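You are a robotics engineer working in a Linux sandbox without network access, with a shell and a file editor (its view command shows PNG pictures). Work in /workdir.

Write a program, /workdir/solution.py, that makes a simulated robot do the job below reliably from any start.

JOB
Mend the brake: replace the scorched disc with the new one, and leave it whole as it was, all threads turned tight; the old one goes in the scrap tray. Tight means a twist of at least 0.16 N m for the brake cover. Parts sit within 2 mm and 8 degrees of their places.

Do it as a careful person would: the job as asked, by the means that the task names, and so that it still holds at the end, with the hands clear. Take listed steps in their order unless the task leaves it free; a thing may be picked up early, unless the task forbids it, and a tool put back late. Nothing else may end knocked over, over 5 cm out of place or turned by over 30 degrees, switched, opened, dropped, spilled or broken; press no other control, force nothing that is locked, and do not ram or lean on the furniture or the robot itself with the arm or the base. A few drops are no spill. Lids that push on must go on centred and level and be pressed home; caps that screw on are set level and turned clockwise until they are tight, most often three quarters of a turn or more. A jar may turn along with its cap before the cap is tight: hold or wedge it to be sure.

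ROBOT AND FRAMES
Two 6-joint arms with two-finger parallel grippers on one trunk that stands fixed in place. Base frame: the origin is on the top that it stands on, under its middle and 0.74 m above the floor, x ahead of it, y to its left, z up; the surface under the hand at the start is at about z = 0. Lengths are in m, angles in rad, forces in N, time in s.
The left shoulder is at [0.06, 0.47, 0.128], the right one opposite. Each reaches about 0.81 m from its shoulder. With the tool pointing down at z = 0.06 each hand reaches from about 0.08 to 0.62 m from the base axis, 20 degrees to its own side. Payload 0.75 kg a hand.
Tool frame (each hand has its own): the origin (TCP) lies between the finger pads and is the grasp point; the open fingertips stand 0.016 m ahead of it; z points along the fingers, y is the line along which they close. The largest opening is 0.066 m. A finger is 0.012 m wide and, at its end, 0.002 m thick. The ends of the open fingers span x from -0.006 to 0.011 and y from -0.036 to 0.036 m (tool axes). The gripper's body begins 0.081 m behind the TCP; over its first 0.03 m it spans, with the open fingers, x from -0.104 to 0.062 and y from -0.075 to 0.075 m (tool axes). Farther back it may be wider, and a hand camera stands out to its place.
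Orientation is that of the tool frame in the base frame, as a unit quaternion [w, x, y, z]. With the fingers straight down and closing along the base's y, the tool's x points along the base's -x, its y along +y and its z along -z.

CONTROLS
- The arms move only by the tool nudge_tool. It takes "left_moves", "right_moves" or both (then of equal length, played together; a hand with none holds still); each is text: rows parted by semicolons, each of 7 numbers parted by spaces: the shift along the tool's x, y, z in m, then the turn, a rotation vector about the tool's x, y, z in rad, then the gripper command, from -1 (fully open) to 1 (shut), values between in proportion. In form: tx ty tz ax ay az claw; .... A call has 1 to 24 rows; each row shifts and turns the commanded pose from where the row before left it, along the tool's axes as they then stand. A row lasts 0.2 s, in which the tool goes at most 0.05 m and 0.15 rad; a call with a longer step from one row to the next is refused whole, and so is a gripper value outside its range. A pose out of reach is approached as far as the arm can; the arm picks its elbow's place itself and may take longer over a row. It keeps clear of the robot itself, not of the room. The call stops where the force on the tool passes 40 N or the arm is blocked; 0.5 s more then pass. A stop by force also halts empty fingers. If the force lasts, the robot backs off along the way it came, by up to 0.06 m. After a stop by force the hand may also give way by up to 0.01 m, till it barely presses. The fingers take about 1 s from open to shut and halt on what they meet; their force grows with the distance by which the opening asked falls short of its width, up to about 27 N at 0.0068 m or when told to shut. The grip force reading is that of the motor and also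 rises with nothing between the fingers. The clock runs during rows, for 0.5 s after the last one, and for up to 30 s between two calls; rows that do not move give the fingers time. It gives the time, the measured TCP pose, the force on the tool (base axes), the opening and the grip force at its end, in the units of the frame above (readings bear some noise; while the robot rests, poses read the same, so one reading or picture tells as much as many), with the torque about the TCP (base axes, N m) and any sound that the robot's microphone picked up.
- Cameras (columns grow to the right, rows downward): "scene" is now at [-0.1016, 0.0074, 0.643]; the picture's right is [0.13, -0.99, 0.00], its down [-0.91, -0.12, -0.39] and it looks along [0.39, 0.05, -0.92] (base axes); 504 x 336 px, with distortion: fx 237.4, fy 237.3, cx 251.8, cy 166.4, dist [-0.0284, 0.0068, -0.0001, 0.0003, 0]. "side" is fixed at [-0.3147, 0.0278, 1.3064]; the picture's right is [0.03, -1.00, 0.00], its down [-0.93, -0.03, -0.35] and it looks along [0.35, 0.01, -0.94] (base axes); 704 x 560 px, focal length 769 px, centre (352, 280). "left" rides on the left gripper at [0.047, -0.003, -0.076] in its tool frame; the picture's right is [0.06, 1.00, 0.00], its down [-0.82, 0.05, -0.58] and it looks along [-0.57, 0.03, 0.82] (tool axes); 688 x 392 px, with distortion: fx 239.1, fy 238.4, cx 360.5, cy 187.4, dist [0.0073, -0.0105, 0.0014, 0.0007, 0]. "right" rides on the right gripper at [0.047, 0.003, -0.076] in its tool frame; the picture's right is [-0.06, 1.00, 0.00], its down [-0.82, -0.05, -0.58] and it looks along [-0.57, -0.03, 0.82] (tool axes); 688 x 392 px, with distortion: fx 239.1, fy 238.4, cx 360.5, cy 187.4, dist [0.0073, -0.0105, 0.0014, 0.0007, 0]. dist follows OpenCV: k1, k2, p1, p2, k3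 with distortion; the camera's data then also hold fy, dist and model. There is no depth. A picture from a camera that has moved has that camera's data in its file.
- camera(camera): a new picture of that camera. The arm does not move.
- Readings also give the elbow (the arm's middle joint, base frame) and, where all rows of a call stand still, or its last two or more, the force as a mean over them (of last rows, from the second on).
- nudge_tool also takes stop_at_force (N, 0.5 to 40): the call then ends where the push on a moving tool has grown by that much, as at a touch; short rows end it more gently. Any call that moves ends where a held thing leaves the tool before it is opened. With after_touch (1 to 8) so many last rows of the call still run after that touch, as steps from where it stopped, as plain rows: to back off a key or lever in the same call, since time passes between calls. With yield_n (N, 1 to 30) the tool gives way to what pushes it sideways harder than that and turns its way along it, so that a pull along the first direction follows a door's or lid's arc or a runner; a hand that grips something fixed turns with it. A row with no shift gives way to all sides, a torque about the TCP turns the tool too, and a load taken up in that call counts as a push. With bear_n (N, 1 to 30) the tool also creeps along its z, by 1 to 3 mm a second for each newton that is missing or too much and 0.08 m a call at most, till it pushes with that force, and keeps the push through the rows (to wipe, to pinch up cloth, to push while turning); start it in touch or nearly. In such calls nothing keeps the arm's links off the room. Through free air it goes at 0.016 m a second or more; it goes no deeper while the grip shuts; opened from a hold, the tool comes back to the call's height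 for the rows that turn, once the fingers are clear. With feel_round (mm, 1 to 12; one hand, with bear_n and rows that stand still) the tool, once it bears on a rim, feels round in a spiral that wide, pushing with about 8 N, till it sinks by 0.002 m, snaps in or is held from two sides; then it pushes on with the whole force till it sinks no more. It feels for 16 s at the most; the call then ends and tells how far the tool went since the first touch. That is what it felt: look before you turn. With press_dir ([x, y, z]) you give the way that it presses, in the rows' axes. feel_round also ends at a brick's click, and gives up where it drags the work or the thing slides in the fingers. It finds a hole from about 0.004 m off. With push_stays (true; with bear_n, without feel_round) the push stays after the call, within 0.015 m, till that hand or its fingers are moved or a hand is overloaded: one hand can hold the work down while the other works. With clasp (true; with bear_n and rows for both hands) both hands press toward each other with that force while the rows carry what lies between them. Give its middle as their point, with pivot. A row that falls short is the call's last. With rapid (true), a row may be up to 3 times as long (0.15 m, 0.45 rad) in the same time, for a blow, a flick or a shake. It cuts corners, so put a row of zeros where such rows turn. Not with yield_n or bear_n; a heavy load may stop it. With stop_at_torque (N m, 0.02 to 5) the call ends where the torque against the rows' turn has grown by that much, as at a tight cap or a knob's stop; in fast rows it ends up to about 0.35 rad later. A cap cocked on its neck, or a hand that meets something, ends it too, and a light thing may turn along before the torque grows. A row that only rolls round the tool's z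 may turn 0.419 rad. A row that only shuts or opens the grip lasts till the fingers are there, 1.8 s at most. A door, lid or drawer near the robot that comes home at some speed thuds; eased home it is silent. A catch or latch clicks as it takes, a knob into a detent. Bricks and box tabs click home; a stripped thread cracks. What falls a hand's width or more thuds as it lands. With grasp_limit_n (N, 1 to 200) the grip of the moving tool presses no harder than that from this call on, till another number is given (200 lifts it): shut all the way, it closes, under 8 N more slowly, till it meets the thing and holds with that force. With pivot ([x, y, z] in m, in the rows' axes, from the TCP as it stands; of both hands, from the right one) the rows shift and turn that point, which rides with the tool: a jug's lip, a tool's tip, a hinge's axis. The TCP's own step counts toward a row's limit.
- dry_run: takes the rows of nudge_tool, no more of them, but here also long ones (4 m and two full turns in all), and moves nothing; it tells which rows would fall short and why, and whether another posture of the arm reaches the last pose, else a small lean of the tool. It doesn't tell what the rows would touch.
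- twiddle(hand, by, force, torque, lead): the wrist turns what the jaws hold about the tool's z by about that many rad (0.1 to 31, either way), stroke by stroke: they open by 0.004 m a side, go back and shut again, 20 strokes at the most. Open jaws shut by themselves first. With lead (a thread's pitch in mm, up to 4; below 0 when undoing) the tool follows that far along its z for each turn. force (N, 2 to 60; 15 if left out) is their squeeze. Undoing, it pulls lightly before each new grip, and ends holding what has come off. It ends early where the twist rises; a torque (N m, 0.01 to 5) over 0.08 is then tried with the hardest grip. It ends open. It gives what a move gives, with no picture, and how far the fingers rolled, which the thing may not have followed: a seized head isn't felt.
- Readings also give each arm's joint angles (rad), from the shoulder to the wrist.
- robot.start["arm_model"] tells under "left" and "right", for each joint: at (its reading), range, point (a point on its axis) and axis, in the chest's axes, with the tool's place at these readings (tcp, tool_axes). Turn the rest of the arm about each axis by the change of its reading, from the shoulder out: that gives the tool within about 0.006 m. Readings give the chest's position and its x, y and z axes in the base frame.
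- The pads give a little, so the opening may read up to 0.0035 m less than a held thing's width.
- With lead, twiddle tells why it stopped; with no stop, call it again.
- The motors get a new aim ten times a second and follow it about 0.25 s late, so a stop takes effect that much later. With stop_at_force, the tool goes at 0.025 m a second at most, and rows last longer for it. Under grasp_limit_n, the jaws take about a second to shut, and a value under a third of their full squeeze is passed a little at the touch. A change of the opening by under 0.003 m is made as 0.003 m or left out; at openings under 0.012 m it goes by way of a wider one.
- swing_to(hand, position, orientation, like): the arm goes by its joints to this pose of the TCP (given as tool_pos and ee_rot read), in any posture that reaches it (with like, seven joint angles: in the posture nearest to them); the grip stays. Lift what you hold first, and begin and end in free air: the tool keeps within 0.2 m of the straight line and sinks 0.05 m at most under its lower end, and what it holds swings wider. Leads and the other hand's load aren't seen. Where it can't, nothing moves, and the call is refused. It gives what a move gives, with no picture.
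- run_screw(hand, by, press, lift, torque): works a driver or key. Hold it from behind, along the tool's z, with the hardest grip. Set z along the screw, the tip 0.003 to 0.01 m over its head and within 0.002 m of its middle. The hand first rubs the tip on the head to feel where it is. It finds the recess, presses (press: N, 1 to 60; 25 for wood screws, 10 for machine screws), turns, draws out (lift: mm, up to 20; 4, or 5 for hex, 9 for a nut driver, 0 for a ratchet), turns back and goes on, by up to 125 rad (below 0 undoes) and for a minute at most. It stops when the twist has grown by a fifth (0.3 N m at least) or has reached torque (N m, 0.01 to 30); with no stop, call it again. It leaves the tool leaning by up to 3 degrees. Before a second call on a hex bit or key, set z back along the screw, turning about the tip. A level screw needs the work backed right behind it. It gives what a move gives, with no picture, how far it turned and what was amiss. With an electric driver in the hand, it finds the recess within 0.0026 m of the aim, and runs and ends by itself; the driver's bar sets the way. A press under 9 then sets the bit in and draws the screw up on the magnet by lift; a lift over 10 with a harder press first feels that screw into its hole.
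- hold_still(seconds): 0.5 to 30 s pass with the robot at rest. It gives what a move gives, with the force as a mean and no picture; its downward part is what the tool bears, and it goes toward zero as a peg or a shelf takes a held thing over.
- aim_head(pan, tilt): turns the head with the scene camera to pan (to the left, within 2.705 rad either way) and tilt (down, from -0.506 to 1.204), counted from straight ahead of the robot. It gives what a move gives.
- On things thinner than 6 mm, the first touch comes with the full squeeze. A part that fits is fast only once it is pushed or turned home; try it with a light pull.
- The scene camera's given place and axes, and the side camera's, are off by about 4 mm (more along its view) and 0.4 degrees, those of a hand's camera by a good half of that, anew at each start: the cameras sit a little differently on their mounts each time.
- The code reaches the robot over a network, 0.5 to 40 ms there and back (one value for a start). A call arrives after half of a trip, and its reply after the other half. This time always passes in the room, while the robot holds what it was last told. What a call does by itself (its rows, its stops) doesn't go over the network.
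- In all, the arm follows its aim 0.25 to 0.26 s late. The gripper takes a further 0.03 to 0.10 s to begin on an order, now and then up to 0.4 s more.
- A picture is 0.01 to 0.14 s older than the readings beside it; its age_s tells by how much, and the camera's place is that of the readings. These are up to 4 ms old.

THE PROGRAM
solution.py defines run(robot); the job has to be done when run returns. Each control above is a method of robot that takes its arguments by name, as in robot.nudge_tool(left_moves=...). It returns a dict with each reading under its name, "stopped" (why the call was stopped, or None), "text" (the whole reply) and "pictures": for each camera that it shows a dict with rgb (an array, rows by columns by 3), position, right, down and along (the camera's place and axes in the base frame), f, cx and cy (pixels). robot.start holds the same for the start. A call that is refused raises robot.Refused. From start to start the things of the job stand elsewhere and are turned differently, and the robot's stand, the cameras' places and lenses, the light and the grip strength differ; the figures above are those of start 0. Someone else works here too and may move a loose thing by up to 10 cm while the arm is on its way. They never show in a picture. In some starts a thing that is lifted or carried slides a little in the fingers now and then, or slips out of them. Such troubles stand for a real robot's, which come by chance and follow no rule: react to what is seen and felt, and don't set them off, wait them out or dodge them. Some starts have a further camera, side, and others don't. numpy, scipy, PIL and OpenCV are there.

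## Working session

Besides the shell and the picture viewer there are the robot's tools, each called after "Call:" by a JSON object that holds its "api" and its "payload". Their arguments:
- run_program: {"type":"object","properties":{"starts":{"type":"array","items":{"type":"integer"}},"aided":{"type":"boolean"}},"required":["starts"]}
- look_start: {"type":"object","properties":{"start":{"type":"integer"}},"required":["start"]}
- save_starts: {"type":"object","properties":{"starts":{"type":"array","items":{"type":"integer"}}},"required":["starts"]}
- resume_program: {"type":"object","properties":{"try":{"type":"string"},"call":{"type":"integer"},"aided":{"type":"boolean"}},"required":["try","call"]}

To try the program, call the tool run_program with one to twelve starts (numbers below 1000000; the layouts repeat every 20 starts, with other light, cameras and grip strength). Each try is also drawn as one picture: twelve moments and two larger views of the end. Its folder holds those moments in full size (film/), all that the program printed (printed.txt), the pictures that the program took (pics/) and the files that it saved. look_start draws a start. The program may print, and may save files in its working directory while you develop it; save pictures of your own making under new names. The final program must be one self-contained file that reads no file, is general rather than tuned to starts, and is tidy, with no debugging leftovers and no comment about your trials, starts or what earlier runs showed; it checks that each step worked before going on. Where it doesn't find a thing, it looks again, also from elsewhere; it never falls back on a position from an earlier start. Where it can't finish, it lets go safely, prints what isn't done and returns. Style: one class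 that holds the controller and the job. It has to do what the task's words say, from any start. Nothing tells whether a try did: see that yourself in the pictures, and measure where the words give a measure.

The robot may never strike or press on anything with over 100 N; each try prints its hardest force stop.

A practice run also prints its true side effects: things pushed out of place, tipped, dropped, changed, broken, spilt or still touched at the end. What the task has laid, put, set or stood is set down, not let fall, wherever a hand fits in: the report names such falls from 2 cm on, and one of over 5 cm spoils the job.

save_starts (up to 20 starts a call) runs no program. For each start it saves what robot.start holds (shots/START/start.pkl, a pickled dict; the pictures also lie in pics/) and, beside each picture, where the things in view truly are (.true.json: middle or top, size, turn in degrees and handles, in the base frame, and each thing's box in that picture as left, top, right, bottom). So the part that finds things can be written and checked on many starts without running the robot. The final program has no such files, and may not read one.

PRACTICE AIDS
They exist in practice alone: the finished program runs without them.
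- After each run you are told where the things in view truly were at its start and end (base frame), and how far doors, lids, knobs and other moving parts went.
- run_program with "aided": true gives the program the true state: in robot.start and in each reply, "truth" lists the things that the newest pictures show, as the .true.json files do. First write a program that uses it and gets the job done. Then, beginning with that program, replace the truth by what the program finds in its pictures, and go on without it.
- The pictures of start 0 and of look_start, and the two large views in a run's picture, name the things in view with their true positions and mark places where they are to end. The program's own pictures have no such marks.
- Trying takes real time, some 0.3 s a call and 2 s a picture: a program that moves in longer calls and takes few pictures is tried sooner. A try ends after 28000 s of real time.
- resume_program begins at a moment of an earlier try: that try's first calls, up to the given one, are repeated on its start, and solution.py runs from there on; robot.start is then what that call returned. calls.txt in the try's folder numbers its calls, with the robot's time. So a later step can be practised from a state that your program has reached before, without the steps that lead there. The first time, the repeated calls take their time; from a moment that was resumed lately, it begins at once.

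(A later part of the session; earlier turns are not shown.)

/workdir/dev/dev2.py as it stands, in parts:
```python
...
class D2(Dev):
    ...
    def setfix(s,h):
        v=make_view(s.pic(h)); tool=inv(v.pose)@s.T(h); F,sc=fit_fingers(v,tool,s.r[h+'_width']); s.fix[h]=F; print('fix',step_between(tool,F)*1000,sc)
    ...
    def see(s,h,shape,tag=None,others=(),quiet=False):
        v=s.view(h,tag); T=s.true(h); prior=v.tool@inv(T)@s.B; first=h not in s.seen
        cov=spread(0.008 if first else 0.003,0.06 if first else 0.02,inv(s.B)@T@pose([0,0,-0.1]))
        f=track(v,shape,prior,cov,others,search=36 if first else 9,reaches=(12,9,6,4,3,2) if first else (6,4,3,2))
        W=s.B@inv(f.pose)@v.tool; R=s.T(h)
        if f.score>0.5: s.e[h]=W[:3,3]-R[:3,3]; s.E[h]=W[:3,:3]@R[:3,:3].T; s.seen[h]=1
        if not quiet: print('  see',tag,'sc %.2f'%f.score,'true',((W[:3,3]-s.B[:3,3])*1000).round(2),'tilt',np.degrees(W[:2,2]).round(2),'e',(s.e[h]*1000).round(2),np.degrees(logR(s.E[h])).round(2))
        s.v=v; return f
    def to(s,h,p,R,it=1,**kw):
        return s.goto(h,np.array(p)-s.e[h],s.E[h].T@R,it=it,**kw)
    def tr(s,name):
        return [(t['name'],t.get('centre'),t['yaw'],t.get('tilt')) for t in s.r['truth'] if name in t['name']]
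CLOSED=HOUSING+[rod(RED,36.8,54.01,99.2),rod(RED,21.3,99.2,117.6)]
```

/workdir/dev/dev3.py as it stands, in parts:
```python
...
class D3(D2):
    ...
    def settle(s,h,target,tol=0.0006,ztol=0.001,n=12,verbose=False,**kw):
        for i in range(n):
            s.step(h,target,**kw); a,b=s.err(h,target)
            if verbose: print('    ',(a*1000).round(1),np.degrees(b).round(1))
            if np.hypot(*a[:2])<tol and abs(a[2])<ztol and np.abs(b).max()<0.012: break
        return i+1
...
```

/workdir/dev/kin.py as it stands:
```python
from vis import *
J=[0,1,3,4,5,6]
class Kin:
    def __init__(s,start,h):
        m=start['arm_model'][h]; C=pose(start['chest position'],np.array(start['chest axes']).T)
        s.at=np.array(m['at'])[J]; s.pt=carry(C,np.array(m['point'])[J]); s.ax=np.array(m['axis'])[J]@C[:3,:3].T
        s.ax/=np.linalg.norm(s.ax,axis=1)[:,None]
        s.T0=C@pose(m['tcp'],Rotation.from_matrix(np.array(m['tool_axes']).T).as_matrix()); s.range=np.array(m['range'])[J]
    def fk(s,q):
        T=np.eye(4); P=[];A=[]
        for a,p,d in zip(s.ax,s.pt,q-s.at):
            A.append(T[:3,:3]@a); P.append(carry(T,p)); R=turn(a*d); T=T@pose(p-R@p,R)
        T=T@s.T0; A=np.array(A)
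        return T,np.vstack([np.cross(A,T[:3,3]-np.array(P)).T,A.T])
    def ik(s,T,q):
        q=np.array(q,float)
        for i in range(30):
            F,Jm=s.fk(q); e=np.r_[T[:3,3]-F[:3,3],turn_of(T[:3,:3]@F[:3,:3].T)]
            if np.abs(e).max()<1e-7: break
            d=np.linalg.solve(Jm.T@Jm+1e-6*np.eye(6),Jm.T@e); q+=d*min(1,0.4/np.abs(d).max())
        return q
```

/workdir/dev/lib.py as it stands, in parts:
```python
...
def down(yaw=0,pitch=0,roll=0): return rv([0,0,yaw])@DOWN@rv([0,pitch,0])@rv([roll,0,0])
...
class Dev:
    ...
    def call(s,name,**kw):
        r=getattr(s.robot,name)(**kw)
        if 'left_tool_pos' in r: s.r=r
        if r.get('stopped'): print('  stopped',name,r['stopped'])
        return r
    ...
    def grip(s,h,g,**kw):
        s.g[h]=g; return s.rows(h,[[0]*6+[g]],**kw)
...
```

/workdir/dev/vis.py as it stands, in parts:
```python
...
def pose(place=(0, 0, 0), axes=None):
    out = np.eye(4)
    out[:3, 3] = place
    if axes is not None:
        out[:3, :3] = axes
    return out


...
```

View /workdir/v/a.png

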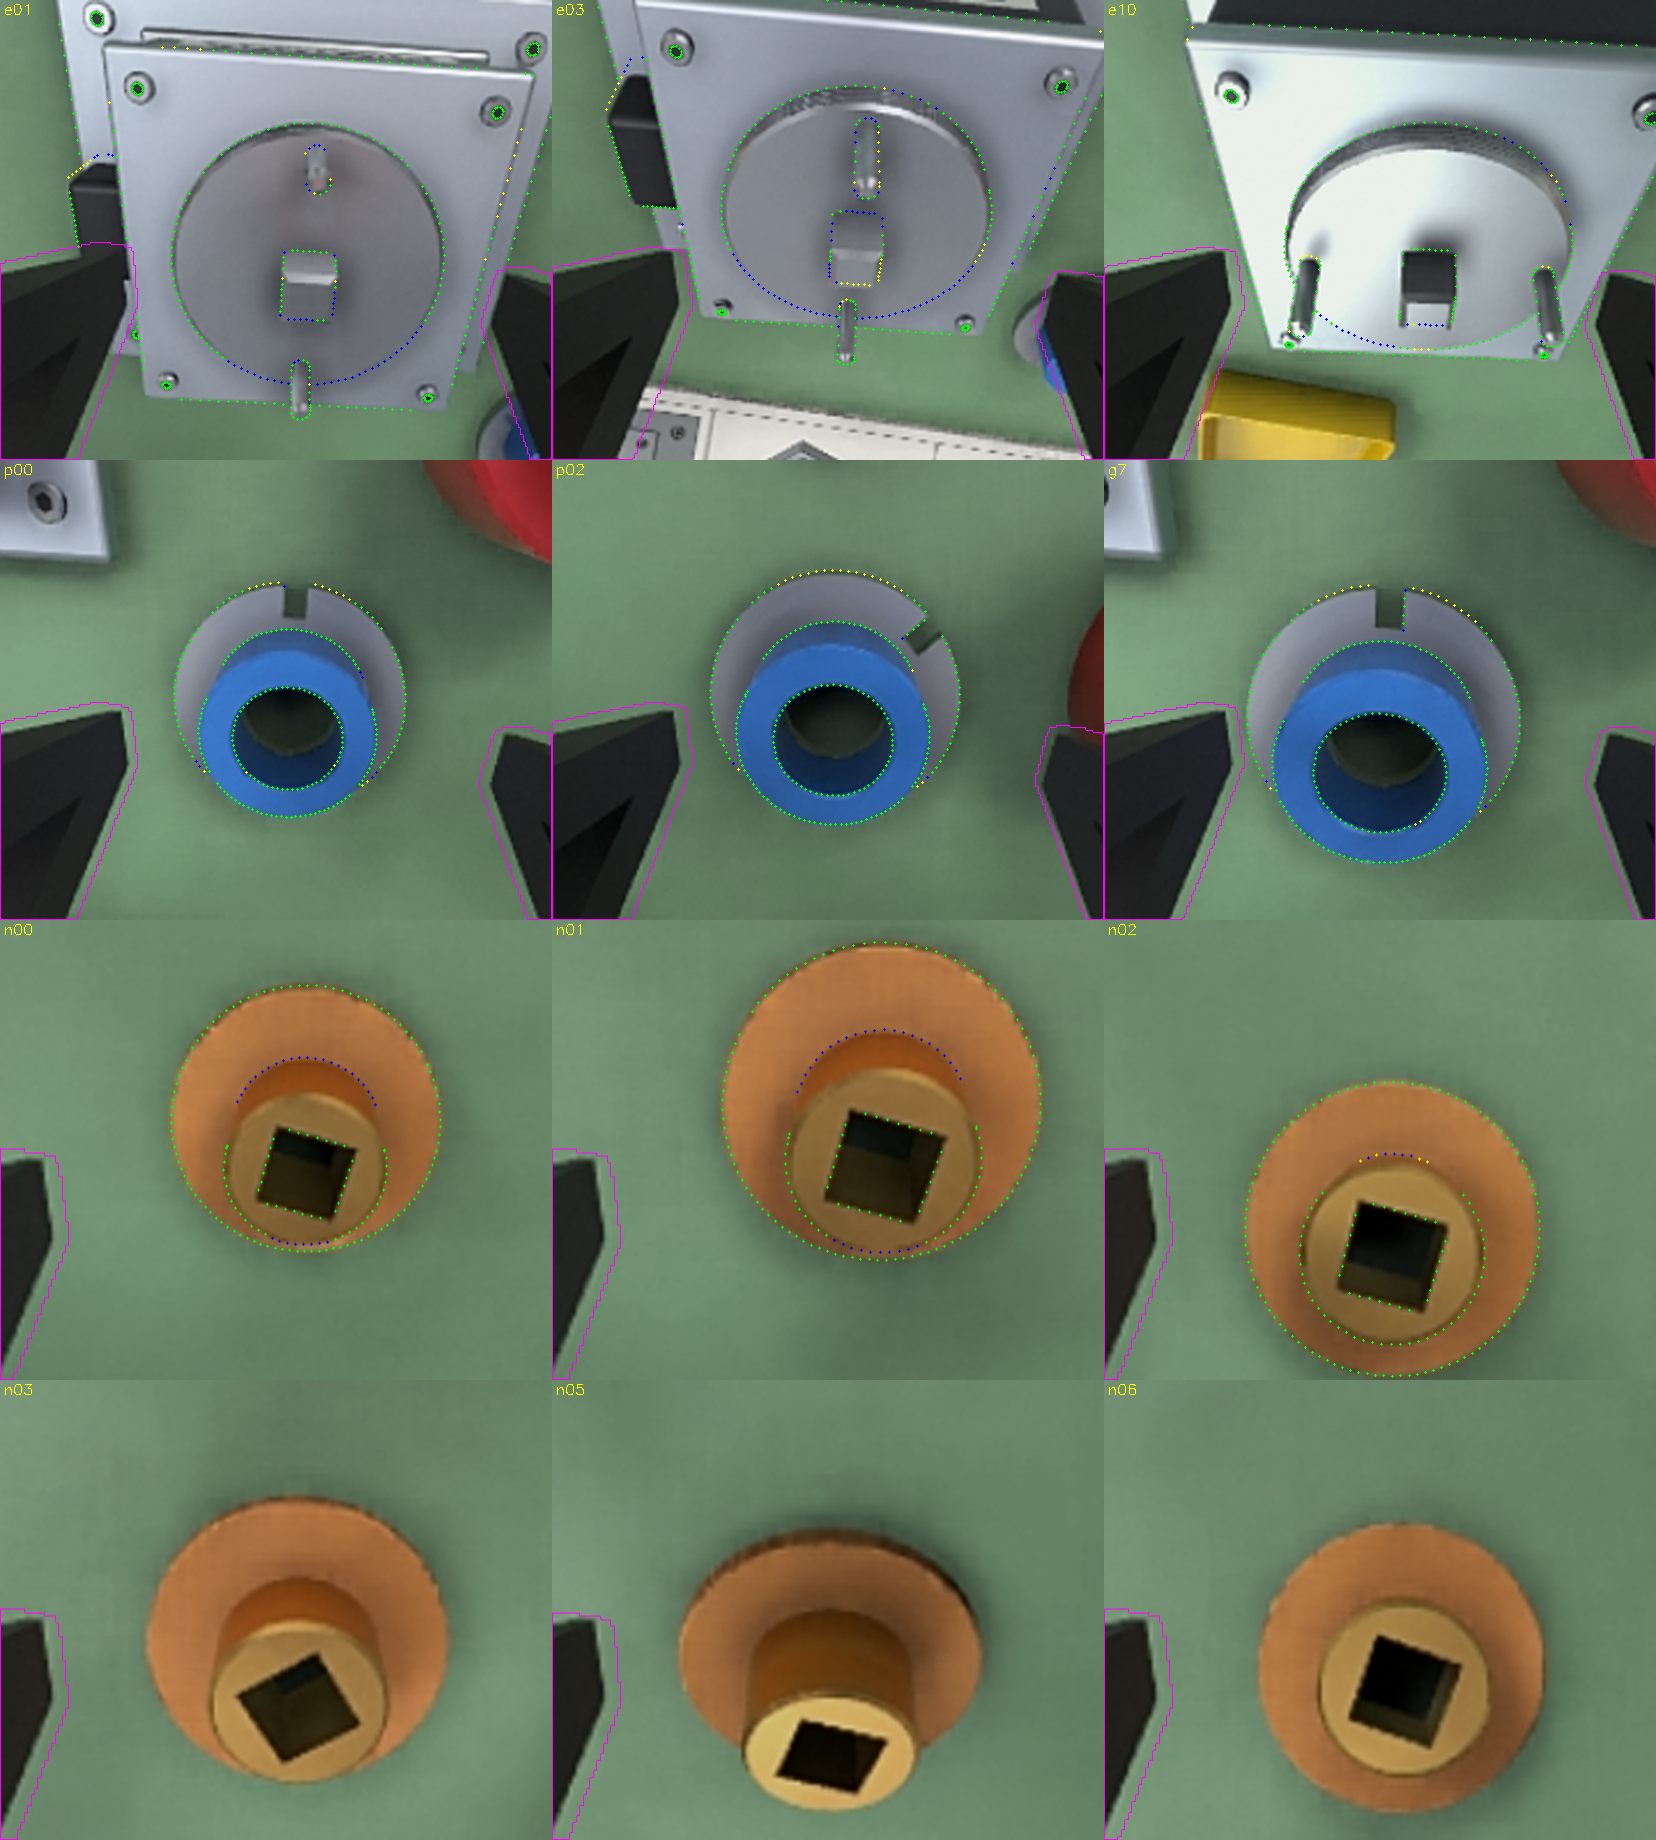

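```bash
cd /workdir; cat > solution.py <<'EOF'
import sys; sys.path.insert(0,'/workdir/dev')
from dev3 import *
def run(robot):
    d=D3(robot,pose([0.205,0.07,0])); h='left'; B=d.B[:3,3]
    d.setfix(h)
    d.call('swing_to',hand='right',position=[0.15,-0.3,0.25],orientation=[0,0,1,0])
    d.to(h,[0.25,0.2,0.3],down()); d.to(h,B+[-0.01,0,0.17],down(),it=2,still=1); d.see(h,CLOSED)
    d.settle(h,pose(B+[0,0,0.145],down())); d.see(h,CLOSED)
    d.settle(h,pose(B+[0,0,0.121],down())); d.see(h,CLOSED)
    d.grip(h,1)
    base=set(d.r.keys())
    def go(a,n):
        for i in range(n):
            d.rel(h,[0,0,0],[0,0,a],still=1); t=d.tr('cover')[0]
            print(f"({d.r['left_joint angles'][6]:.3f} {d.r['left_ft_torque'][2]:.2f} {t[2]:.0f})",*[(k,d.r[k]) for k in d.r if k not in base and 'mean' not in k],end=' ')
        print()
    go(-0.008,14); go(-0.1,3); go(0.1,2); go(0.02,6); go(0.008,20); go(-0.008,24); go(0.1,1); go(0.015,40)
    go(-0.015,30)
EOF
```

```text
(no output)
```

Call:
{"api": "run_program", "payload": {"starts": [0], "aided": true}}

```text
start 0: the program ran to its end; ended at 145 s after 160 calls; force stops 0; side effects: brake cover is still touched; picture: runs/011_start0/film.png
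truly, at the start (base frame, m): disc middle [0.059, 0.17, 0.011], turned 77.0 degrees; brake cover middle [0.205, 0.07, 0.086], turned -90.0 degrees; brake tray top [0.136, -0.147, 0.004], turned -105.0 degrees; brake leaflet middle [0.486, 0.053, 0.133], turned -101.0 degrees; scrap tray middle [0.136, -0.147, 0.014], turned -105.0 degrees
truly, at the end (base frame, m): disc middle [0.059, 0.17, 0.011], turned 77.0 degrees; brake cover middle [0.205, 0.07, 0.086], turned -66.0 degrees; brake tray top [0.136, -0.147, 0.004], turned -105.0 degrees; scrap tray middle [0.136, -0.147, 0.014], turned -105.0 degrees; brake leaflet middle [0.486, 0.053, 0.133], turned -101.0 degrees
5] e [ 7.79  8.93 -1.6 ] [ 3.16  1.01 -1.48]
(1.269 -0.01 -90) (1.271 -0.27 -90) (1.278 -0.36 -90) (1.285 -0.34 -89) (1.295 -0.37 -89) (1.295 -0.37 -89) (1.306 -0.37 -88) (1.316 -0.36 -87) (1.335 -0.37 -86) (1.337 -0.36 -86) (1.337 -0.36 -86) (1.346 -0.36 -86) (1.354 -0.38 -85) (1.363 -0.36 -85) 
(1.468 -0.34 -79) (1.567 -0.22 -73) (1.674 -0.21 -67) 
(1.595 0.23 -72) (1.494 0.25 -77) 
(1.477 0.31 -78) (1.457 0.27 -80) (1.438 0.32 -81) (1.417 0.38 -82) (1.398 0.34 -83) (1.381 0.33 -84) 
(1.372 0.34 -84) (1.361 0.35 -85) (1.349 0.34 -86) (1.349 0.35 -86) (1.339 0.32 -86) (1.328 0.37 -87) (1.316 0.37 -87) (1.316 0.33 -87) (1.306 0.31 -88) (1.295 0.36 -89) (1.285 0.36 -89) (1.285 0.35 -89) (1.274 0.38 -90) (1.271 0.57 -90) (1.269 0.61 -90) (1.260 0.74 -90) (1.253 0.74 -90) (1.244 0.67 -90) (1.243 0.74 -90) (1.230 0.67 -90) 
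(1.230 0.70 -90) (1.229 0.43 -90) (1.229 0.28 -90) (1.230 0.03 -90) (1.230 -0.21 -90) (1.237 -0.32 -90) (1.244 -0.41 -89) (1.251 -0.40 -89) (1.257 -0.39 -89) (1.260 -0.36 -89) (1.272 -0.36 -88) (1.278 -0.31 -88) (1.283 -0.40 -87) (1.290 -0.39 -87) (1.302 -0.33 -86) (1.311 -0.37 -86) (1.319 -0.38 -85) (1.328 -0.40 -85) (1.335 -0.35 -84) (1.342 -0.37 -84) (1.347 -0.34 -84) (1.358 -0.35 -83) (1.365 -0.32 -83) (1.372 -0.38 -82) 
(1.300 0.37 -86) 
(1.290 0.35 -87) (1.278 0.35 -87) (1.260 0.37 -88) (1.248 0.33 -89) (1.230 0.37 -90) (1.227 0.67 -90) (1.211 0.68 -90) (1.192 0.62 -90) (1.187 0.62 -90) (1.164 0.61 -90) (1.148 0.48 -90) (1.133 0.51 -90) (1.122 0.51 -90) (1.100 0.57 -90) (1.091 0.60 -90) (1.079 0.67 -90) (1.063 0.74 -90) (1.049 0.75 -90) (1.040 0.81 -90) (1.025 0.85 -90) (1.002 0.91 -90) (1.000 0.93 -90) (0.979 0.95 -90) (0.963 0.81 -90) (0.941 0.77 -90) (0.930 0.82 -90) (0.916 0.81 -90) (0.897 0.75 -90) (0.883 0.78 -90) (0.869 0.74 -90) (0.848 0.72 -90) (0.834 0.69 -90) (0.817 0.63 -90) (0.803 0.64 -90) (0.789 0.57 -90) (0.777 0.59 -90) (0.757 0.45 -90) (0.738 0.48 -90) (0.728 0.49 -90) (0.712 0.50 -90) 
(0.712 0.32 -90) (0.714 -0.16 -90) (0.717 -0.39 -90) (0.744 -0.36 -88) (0.750 -0.39 -88) (0.763 -0.35 -87) (0.777 -0.39 -87) (0.791 -0.42 -86) (0.806 -0.33 -85) (0.822 -0.38 -84) (0.838 -0.34 -83) (0.853 -0.30 -82) (0.871 -0.30 -81) (0.888 -0.35 -80) (0.909 -0.30 -79) (0.918 -0.33 -79) (0.939 -0.31 -77) (0.948 -0.30 -77) (0.965 -0.23 -76) (0.984 -0.26 -75) (0.995 -0.23 -74) (1.009 -0.23 -73) (1.030 -0.24 -72) (1.037 -0.23 -72) (1.058 -0.16 -71) (1.068 -0.19 -70) (1.087 -0.17 -69) (1.103 -0.16 -68) (1.119 -0.17 -67) (1.133 -0.13 -66)
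```

```bash
cd /workdir; ls; ls dev runs; cat dev/vis.py
```

```text
dev
pics
runs
shots
solution.py
start0
v
dev:
__pycache__
ba0.npy
ba0.py
cal.py
cal1.py
cal2.py
col.py
dev2.py
dev3.py
draw.py
fing.py
kin.py
lib.py
mont.py
pl.py
vis.py

runs:
002_start0
003_start0
004_start0
005_start0
006_start0
007_start0
007_start13
008_start0
009_start0
010_start0
011_start0
from types import SimpleNamespace
import cv2
import numpy as np
from scipy.spatial.transform import Rotation

inv = np.linalg.inv
MM = 1e-3
TABLE, METAL, DARK, RED, BLUE, ORANGE, BRASS, BURNT, YELLOW = range(9)
PAINT = np.array([[105, 135, 105], [150, 157, 172], [35, 35, 38], [175, 40, 45], [35, 75, 150],
                  [190, 115, 50], [190, 145, 60], [60, 45, 35], [205, 165, 30]], float)


def turn(vector):
    return Rotation.from_rotvec(np.asarray(vector, float)).as_matrix()


def turn_of(matrix):
    return Rotation.from_matrix(matrix[:3, :3]).as_rotvec()


def pose(place=(0, 0, 0), axes=None):
    out = np.eye(4)
    out[:3, 3] = place
    if axes is not None:
        out[:3, :3] = axes
    return out


def moved(frame, step):
    return frame @ pose(step[:3], turn(step[3:]))


def step_between(a, b):
    d = inv(a) @ b
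    return np.r_[d[:3, 3], turn_of(d)]


def carry(frame, points):
    return np.asarray(points, float) @ frame[:3, :3].T + frame[:3, 3]


def spread(shift, angle, about=None):
    """Covariance of a small step, given in a frame that lies at `about`."""
    cov = np.diag(np.r_[np.ones(3) * shift, np.ones(3) * angle] ** 2)
    if about is None:
        return cov
    adj = np.kron(np.eye(2), about[:3, :3])
    adj[:3, 3:] = np.cross(about[:3, 3], about[:3, :3].T).T
    return adj @ cov @ adj.T


def make_view(picture):
    rgb = picture["rgb"].astype(np.float32)
    red, green, blue = cv2.split(rgb)
    cloth = (green > 1.12 * red) & (green > 1.08 * blue) & (green > 45)
    if cloth.mean() > 0.03:
        rgb *= (PAINT[TABLE] / np.median(rgb[cloth], axis=0)).astype(np.float32)
    axes = np.array([picture["right"], picture["down"], picture["along"]]).T
    return SimpleNamespace(
        rgb=rgb, soft=cv2.GaussianBlur(rgb, (0, 0), 0.6), hidden=np.zeros(rgb.shape[:2], np.uint8),
        focal=np.array([picture["f"], picture.get("fy", picture["f"])]),
        centre=np.array([picture["cx"], picture["cy"]]) - 0.5,
        dist=np.asarray(picture.get("dist", np.zeros(5)), float),
        pose=pose(picture["position"], Rotation.from_matrix(axes).as_matrix()))


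def distort(view, xy):
    k1, k2, p1, p2, k3 = view.dist
    x, y = xy.T
    r2 = np.minimum(x * x + y * y, 3.5)
    gain = 1 + r2 * (k1 + r2 * (k2 + r2 * k3))
    return np.c_[x * gain + 2 * p1 * x * y + p2 * (r2 + 2 * x * x),
                 y * gain + 2 * p2 * x * y + p1 * (r2 + 2 * y * y)]


def project(view, points):
    return distort(view, points[:, :2] / np.maximum(points[:, 2:], 1e-3)) * view.focal + view.centre


def rays(view, pixels):
    wanted = (np.atleast_2d(pixels) - view.centre) / view.focal
    xy = wanted.copy()
    for _ in range(4):
        xy += wanted - distort(view, xy)
    return np.c_[xy, np.ones(len(xy))]


def sample(image, pixels):
    flat = pixels.reshape(len(pixels), -1, 2).astype(np.float32)
    out = cv2.remap(image, flat, None, cv2.INTER_LINEAR, borderMode=cv2.BORDER_REPLICATE)
    return out.reshape(pixels.shape[:-1] + image.shape[2:])


def rod(paint, radius, low, high, x=0.0, y=0.0, weight=1.0):
    return SimpleNamespace(round=True, paint=paint, half=np.array([radius, radius]) * MM, low=low * MM,
                           high=high * MM, at=np.array([x, y]) * MM, weight=weight)


def notch(half_x, half_y, low, high, x):
    """A cut through the first solid of a shape."""
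    return block(None, half_x, half_y, low, high, x)


def block(paint, half_x, half_y, low, high, x=0.0, y=0.0, weight=1.0):
    return SimpleNamespace(round=False, paint=paint, half=np.array([half_x, half_y]) * MM, low=low * MM,
                           high=high * MM, at=np.array([x, y]) * MM, weight=weight)


def outline(solid, eye, counts=None):
    """Points and directions along all lines that may bound the solid as seen from the eye."""
    if counts is None:
        counts = (int(np.clip(solid.half.sum() / 0.0016, 3 if solid.round else 6, 26)), int((solid.high - solid.low) / 0.003))
    per_side, upright = counts
    if solid.round:
        angle = (np.arange(4 * per_side) + 0.5) * np.pi / (2 * per_side)
        ring, way = np.c_[np.cos(angle), np.sin(angle)], np.c_[-np.sin(angle), np.cos(angle)]
        off = eye[:2] - solid.at
        angle = np.arctan2(off[1], off[0]) + np.array([-1, 1]) * np.arccos(
            min(1.0, solid.half[0] / (np.linalg.norm(off) + 1e-9)))
        posts = np.c_[np.cos(angle), np.sin(angle)]
    else:
        posts = np.array([[1.0, 1], [-1, 1], [-1, -1], [1, -1]])
        sides = np.roll(posts, -1, 0) - posts
        share = 0.1 + 0.8 * (np.arange(per_side) + 0.5) / per_side
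        ring = (posts[:, None] + sides[:, None] * share[:, None]).reshape(-1, 2)
        way = np.repeat(sides / 2, per_side, 0)
    levels = [solid.high] if solid.high - solid.low < 0.0003 else [solid.high, solid.low]
    points = [np.c_[ring * solid.half + solid.at, np.full(len(ring), z)] for z in levels]
    ways = [np.c_[way, np.zeros(len(way))]] * len(levels)
    for share in (np.arange(upright) + 0.5) / max(upright, 1):
        points.append(np.c_[posts * solid.half + solid.at, np.full(len(posts), solid.low + share * (solid.high - solid.low))])
        ways.append(np.tile([0, 0, 1.0], (len(posts), 1)))
    return np.vstack(points), np.vstack(ways), counts


def cast(bodies, directions):
    """Depth, number and paint of the first solid that each camera ray meets."""
    depth = np.full(len(directions), np.inf)
    which = np.full(len(directions), -1)
    paint = np.full(len(directions), TABLE)
    number = 0
    for shape, frame in bodies:
        eye = inv(frame)[:3, 3]
        d = directions @ frame[:3, :3] + 1e-12
        flat = (d[:, :2] ** 2).sum(1)
        cuts = [solid for solid in shape if solid.paint is None]
        for solid in shape[:len(shape) - len(cuts)]:
            o = eye[:2] - solid.at
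            a, b = (solid.low - eye[2]) / d[:, 2], (solid.high - eye[2]) / d[:, 2]
            enter, leave = np.minimum(a, b), np.maximum(a, b)
            if solid.round:
                mid = -(d[:, :2] @ o) / flat
                gap = mid ** 2 - (o @ o - solid.half[0] ** 2) / flat
                root = np.where(gap > 0, np.sqrt(np.abs(gap)), -1.0)
                enter, leave = np.maximum(enter, mid - root), np.minimum(leave, mid + root)
            else:
                a, b = (-solid.half - o) / d[:, :2], (solid.half - o) / d[:, :2]
                enter = np.maximum(enter, np.minimum(a, b).max(1))
                leave = np.minimum(leave, np.maximum(a, b).min(1))
            hit = (enter < leave) & (enter > 0) & (enter < depth)
            for cut in cuts if solid is shape[0] else ():
                ends = eye[:2] + np.stack([enter, leave])[..., None] * d[:, :2]
                hit &= np.any(np.abs(ends - cut.at) > cut.half, axis=(0, 2))
            depth[hit], which[hit], paint[hit] = enter[hit], number, solid.paint
            number += 1
    return depth, which, paint


def contour(view, shape, frame, others=()):
    """The visible boundary points of a shape, with their picture normals and colour steps."""
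    eye = inv(frame)[:3, 3]
    lines = [outline(solid, eye) for solid in shape]
    points, ways = np.vstack([x[0] for x in lines]), np.vstack([x[1] for x in lines])
    owner = np.concatenate([np.full(len(x[0]), i) for i, x in enumerate(lines)])
    weight = np.array([solid.weight for solid in shape])[owner]
    seen = carry(frame, points)
    pixels = project(view, seen)
    along = project(view, carry(frame, points + 1e-4 * ways)) - pixels
    size = np.linalg.norm(along, axis=1)
    normal = along[:, ::-1] * [1, -1] / (size[:, None] + 1e-12)
    height, width = view.hidden.shape
    keep = (weight > 0) & (seen[:, 2] > 0.02) & (size * seen[:, 2] > 0.35e-4 * view.focal[0])
    keep &= np.all((pixels > 2) & (pixels < [width - 3, height - 3]), axis=1)
    index = np.flatnonzero(keep)
    index = index[view.hidden[pixels[index, 1].astype(int), pixels[index, 0].astype(int)] == 0]
    bodies = [(shape, frame)] + list(others)
    p, n, z = pixels[index], normal[index], seen[index, 2]
    probes = np.vstack([p - 0.15 * n, p + 0.15 * n, p - 1.3 * n, p + 1.3 * n])
    depth, which, paint = (a.reshape(4, -1) for a in cast(bodies, rays(view, probes)))
    own = which[:2] == np.array([0 if solid.paint is None else i for i, solid in enumerate(shape)])[owner[index]]
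    good = (own[0] != own[1]) & (depth[:2].min(0) > z - 0.002) & (depth[2:].min(0) > z - 0.012)
    good &= (paint[0] == paint[2]) & (paint[1] == paint[3])
    good &= (paint[0] != paint[1]) | (paint[0] == METAL)
    index = index[good]
    return SimpleNamespace(index=index, owner=owner[index], points=points[index], pixels=pixels[index],
                           normal=normal[index], weight=weight[index], paints=paint[:2, good].T,
                           counts=[x[2] for x in lines])


def edge_cues(paints):
    """The colour direction in which each boundary shows; hue counts more than brightness."""
    step = PAINT[paints[:, 1]] - PAINT[paints[:, 0]]
    grey = step.mean(1, keepdims=True)
    dark = np.isin(paints, (DARK, BURNT)).any(1, keepdims=True)
    cue = np.where(dark, step * 0.4 / (np.linalg.norm(step, axis=1, keepdims=True) + 1e-9),
                   (step - grey) / (np.linalg.norm(step - grey, axis=1, keepdims=True) + 1e-9))
    plain = paints[:, 0] == paints[:, 1]
    cue[plain] = 0.15
    return cue, plain


def edge_strength(view, edge, pixels):
    """How much the picture looks like each boundary at the pixels (points x tries x 2)."""
    n = edge.normal[:, None]
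    t = n[..., ::-1] * [1, -1]
    step = sum(sample(view.soft, pixels + 0.6 * n + k * t) - sample(view.soft, pixels - 0.6 * n + k * t)
               for k in (-1, 0, 1)) / 3
    cue, plain = edge_cues(edge.paints)
    value = (step * cue[:, None]).sum(2)
    return np.where(plain[:, None], np.abs(value), value)


def find_edges(view, edge, reach):
    offsets = np.arange(-reach - 0.5, reach + 0.75, 0.5)
    value = edge_strength(view, edge, edge.pixels[:, None] + edge.normal[:, None] * offsets[:, None])
    peak = (value[:, 1:-1] > value[:, :-2]) & (value[:, 1:-1] >= value[:, 2:])
    rank = np.where(peak, value[:, 1:-1], 0) * np.exp(-0.5 * (offsets[1:-1] / (0.8 * reach)) ** 2)
    best = rank.argmax(1) + 1
    rows = np.arange(len(best))
    a, b, c = value[rows, best - 1], value[rows, best], value[rows, best + 1]
    offset = offsets[best] + 0.25 * np.clip((a - c) / np.minimum(a - 2 * b + c, -1e-6), -1, 1)
    trust = np.where(rank.max(1) > 0, np.clip((b - 1.5) / 4, 0, 1), 0)
    return edge.pixels + edge.normal * offset[:, None], trust


def best_shift(view, edge, reach):
    """The picture shift that lays the boundary best on the picture's edges, and its score."""
    grid = np.arange(-reach, reach + 1, 1.5)
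    shifts = np.stack(np.meshgrid(grid, grid), -1).reshape(-1, 2)
    every = max(1, len(edge.pixels) // 160)
    few = SimpleNamespace(normal=edge.normal[::every], paints=edge.paints[::every])
    value = edge_strength(view, few, edge.pixels[::every, None] + shifts)
    score = np.clip(value / 6, 0, 1).mean(0)
    return shifts[score.argmax()], score.max()


def solve(view, frame, points, normal, found, weight, prior, cov, scale):
    """Robust Gauss-Newton steps that lay the points on the found edges."""
    stiff = inv(cov)
    for _ in range(4):
        pixels = project(view, carry(frame, points))
        miss = ((found - pixels) * normal).sum(1)
        nudges = [np.tile(e, (len(points), 1)) for e in np.eye(3)] + [np.cross(e, points) for e in np.eye(3)]
        jac = np.stack([((project(view, carry(frame, points + 1e-5 * d)) - pixels) * normal).sum(1) / 1e-5
                        for d in nudges], 1)
        w = weight / (1 + (miss / scale) ** 2) ** 2 / (2 * scale) ** 2
        info = jac.T @ (jac * w[:, None]) + stiff
        frame = moved(frame, np.linalg.solve(info, jac.T @ (w * miss) + stiff @ step_between(frame, prior)))
    return frame, inv(info), miss


def track(view, shape, prior, cov, others=(), search=0, start=None, reaches=(6, 4, 3, 2, 2)):
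    """Fit the pose of a shape in the camera's frame; `score` is the share of its boundary seen."""
    frame = prior if start is None else start
    out = SimpleNamespace(pose=frame, cov=cov, score=0.0, count=0)
    for reach in ([0] if search else []) + list(reaches):
        edge = contour(view, shape, frame, others)
        if len(edge.points) < 12:
            return out
        if reach:
            found, trust = find_edges(view, edge, reach)
        else:
            found, trust = edge.pixels + best_shift(view, edge, search)[0], 1.0
        frame, after, miss = solve(view, frame, edge.points, edge.normal, found, trust * edge.weight,
                                   prior, cov, 0.45 * reach if reach else search / 4)
    good = trust * (np.abs(miss) < 1.0)
    return SimpleNamespace(pose=frame, cov=after, score=np.average(good, weights=edge.weight),
                           count=good.sum(), edge=edge, found=found, trust=trust, miss=miss)


def finger_lines(width, side):
    """Start, direction and length of the three edges that outline a fingertip, in the tool frame."""
    half = width / 2
    flip = np.array([1, side, 1])
    inner, outer = np.array([-0.001, half, 0.016]) * flip, np.array([0.0081, half + 0.0044, 0.016]) * flip
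    return ((inner, np.array([1.0, 0, 0]), 0.009), (outer, np.array([0.176, 0.531, -1]) * flip, 0.025),
            (inner, np.array([-0.268, 0.051, -1]) * flip, 0.035))


def hide_fingers(view, tool, width):
    height, columns = view.hidden.shape
    for side in (-1, 1):
        tip, back, face = finger_lines(width, side)
        corners = [back[0] + back[1] * back[2], back[0], tip[0] + tip[1] * tip[2], face[0],
                   face[0] + face[1] * 0.066]
        px = project(view, carry(tool, corners))
        rim = columns * (side > 0)
        polygon = np.vstack([px, [px[-1, 0], height], [rim, height], [rim, px[0, 1] - 12], px[0] - [0, 8]])
        cv2.fillPoly(view.hidden, [np.round(polygon).astype(np.int32)], 1)
    view.hidden = cv2.dilate(view.hidden, cv2.getStructuringElement(cv2.MORPH_ELLIPSE, (9, 9)))


def fit_fingers(view, tool, width):
    """The tool's pose in the camera's frame, from the outline of the empty fingers."""
    points, ways = [], []
    for side in (-1, 1):
        for (start, way, length), sign in zip(finger_lines(width, side), (1, 1, -1)):
            shares = np.linspace(0.15, 0.85, 12)
            points.append(start + np.outer(shares * length, way))
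            ways.append(np.tile(way * sign * side, (len(shares), 1)))
    points, ways = np.vstack(points), np.vstack(ways)
    frame = tool
    for reach in (16, 10, 6, 3, 2):
        pixels = project(view, carry(frame, points))
        normal = (project(view, carry(frame, points + 1e-4 * ways)) - pixels)[:, ::-1] * [1, -1]
        normal /= np.linalg.norm(normal, axis=1, keepdims=True)
        edge = SimpleNamespace(pixels=pixels, normal=normal, paints=np.tile([DARK, TABLE], (len(points), 1)))
        found, trust = find_edges(view, edge, reach)
        frame, _, miss = solve(view, frame, points, normal, found, trust, tool, spread(0.003, 0.001), 0.45 * reach)
    return frame, np.mean(trust * (np.abs(miss) < 1))
```

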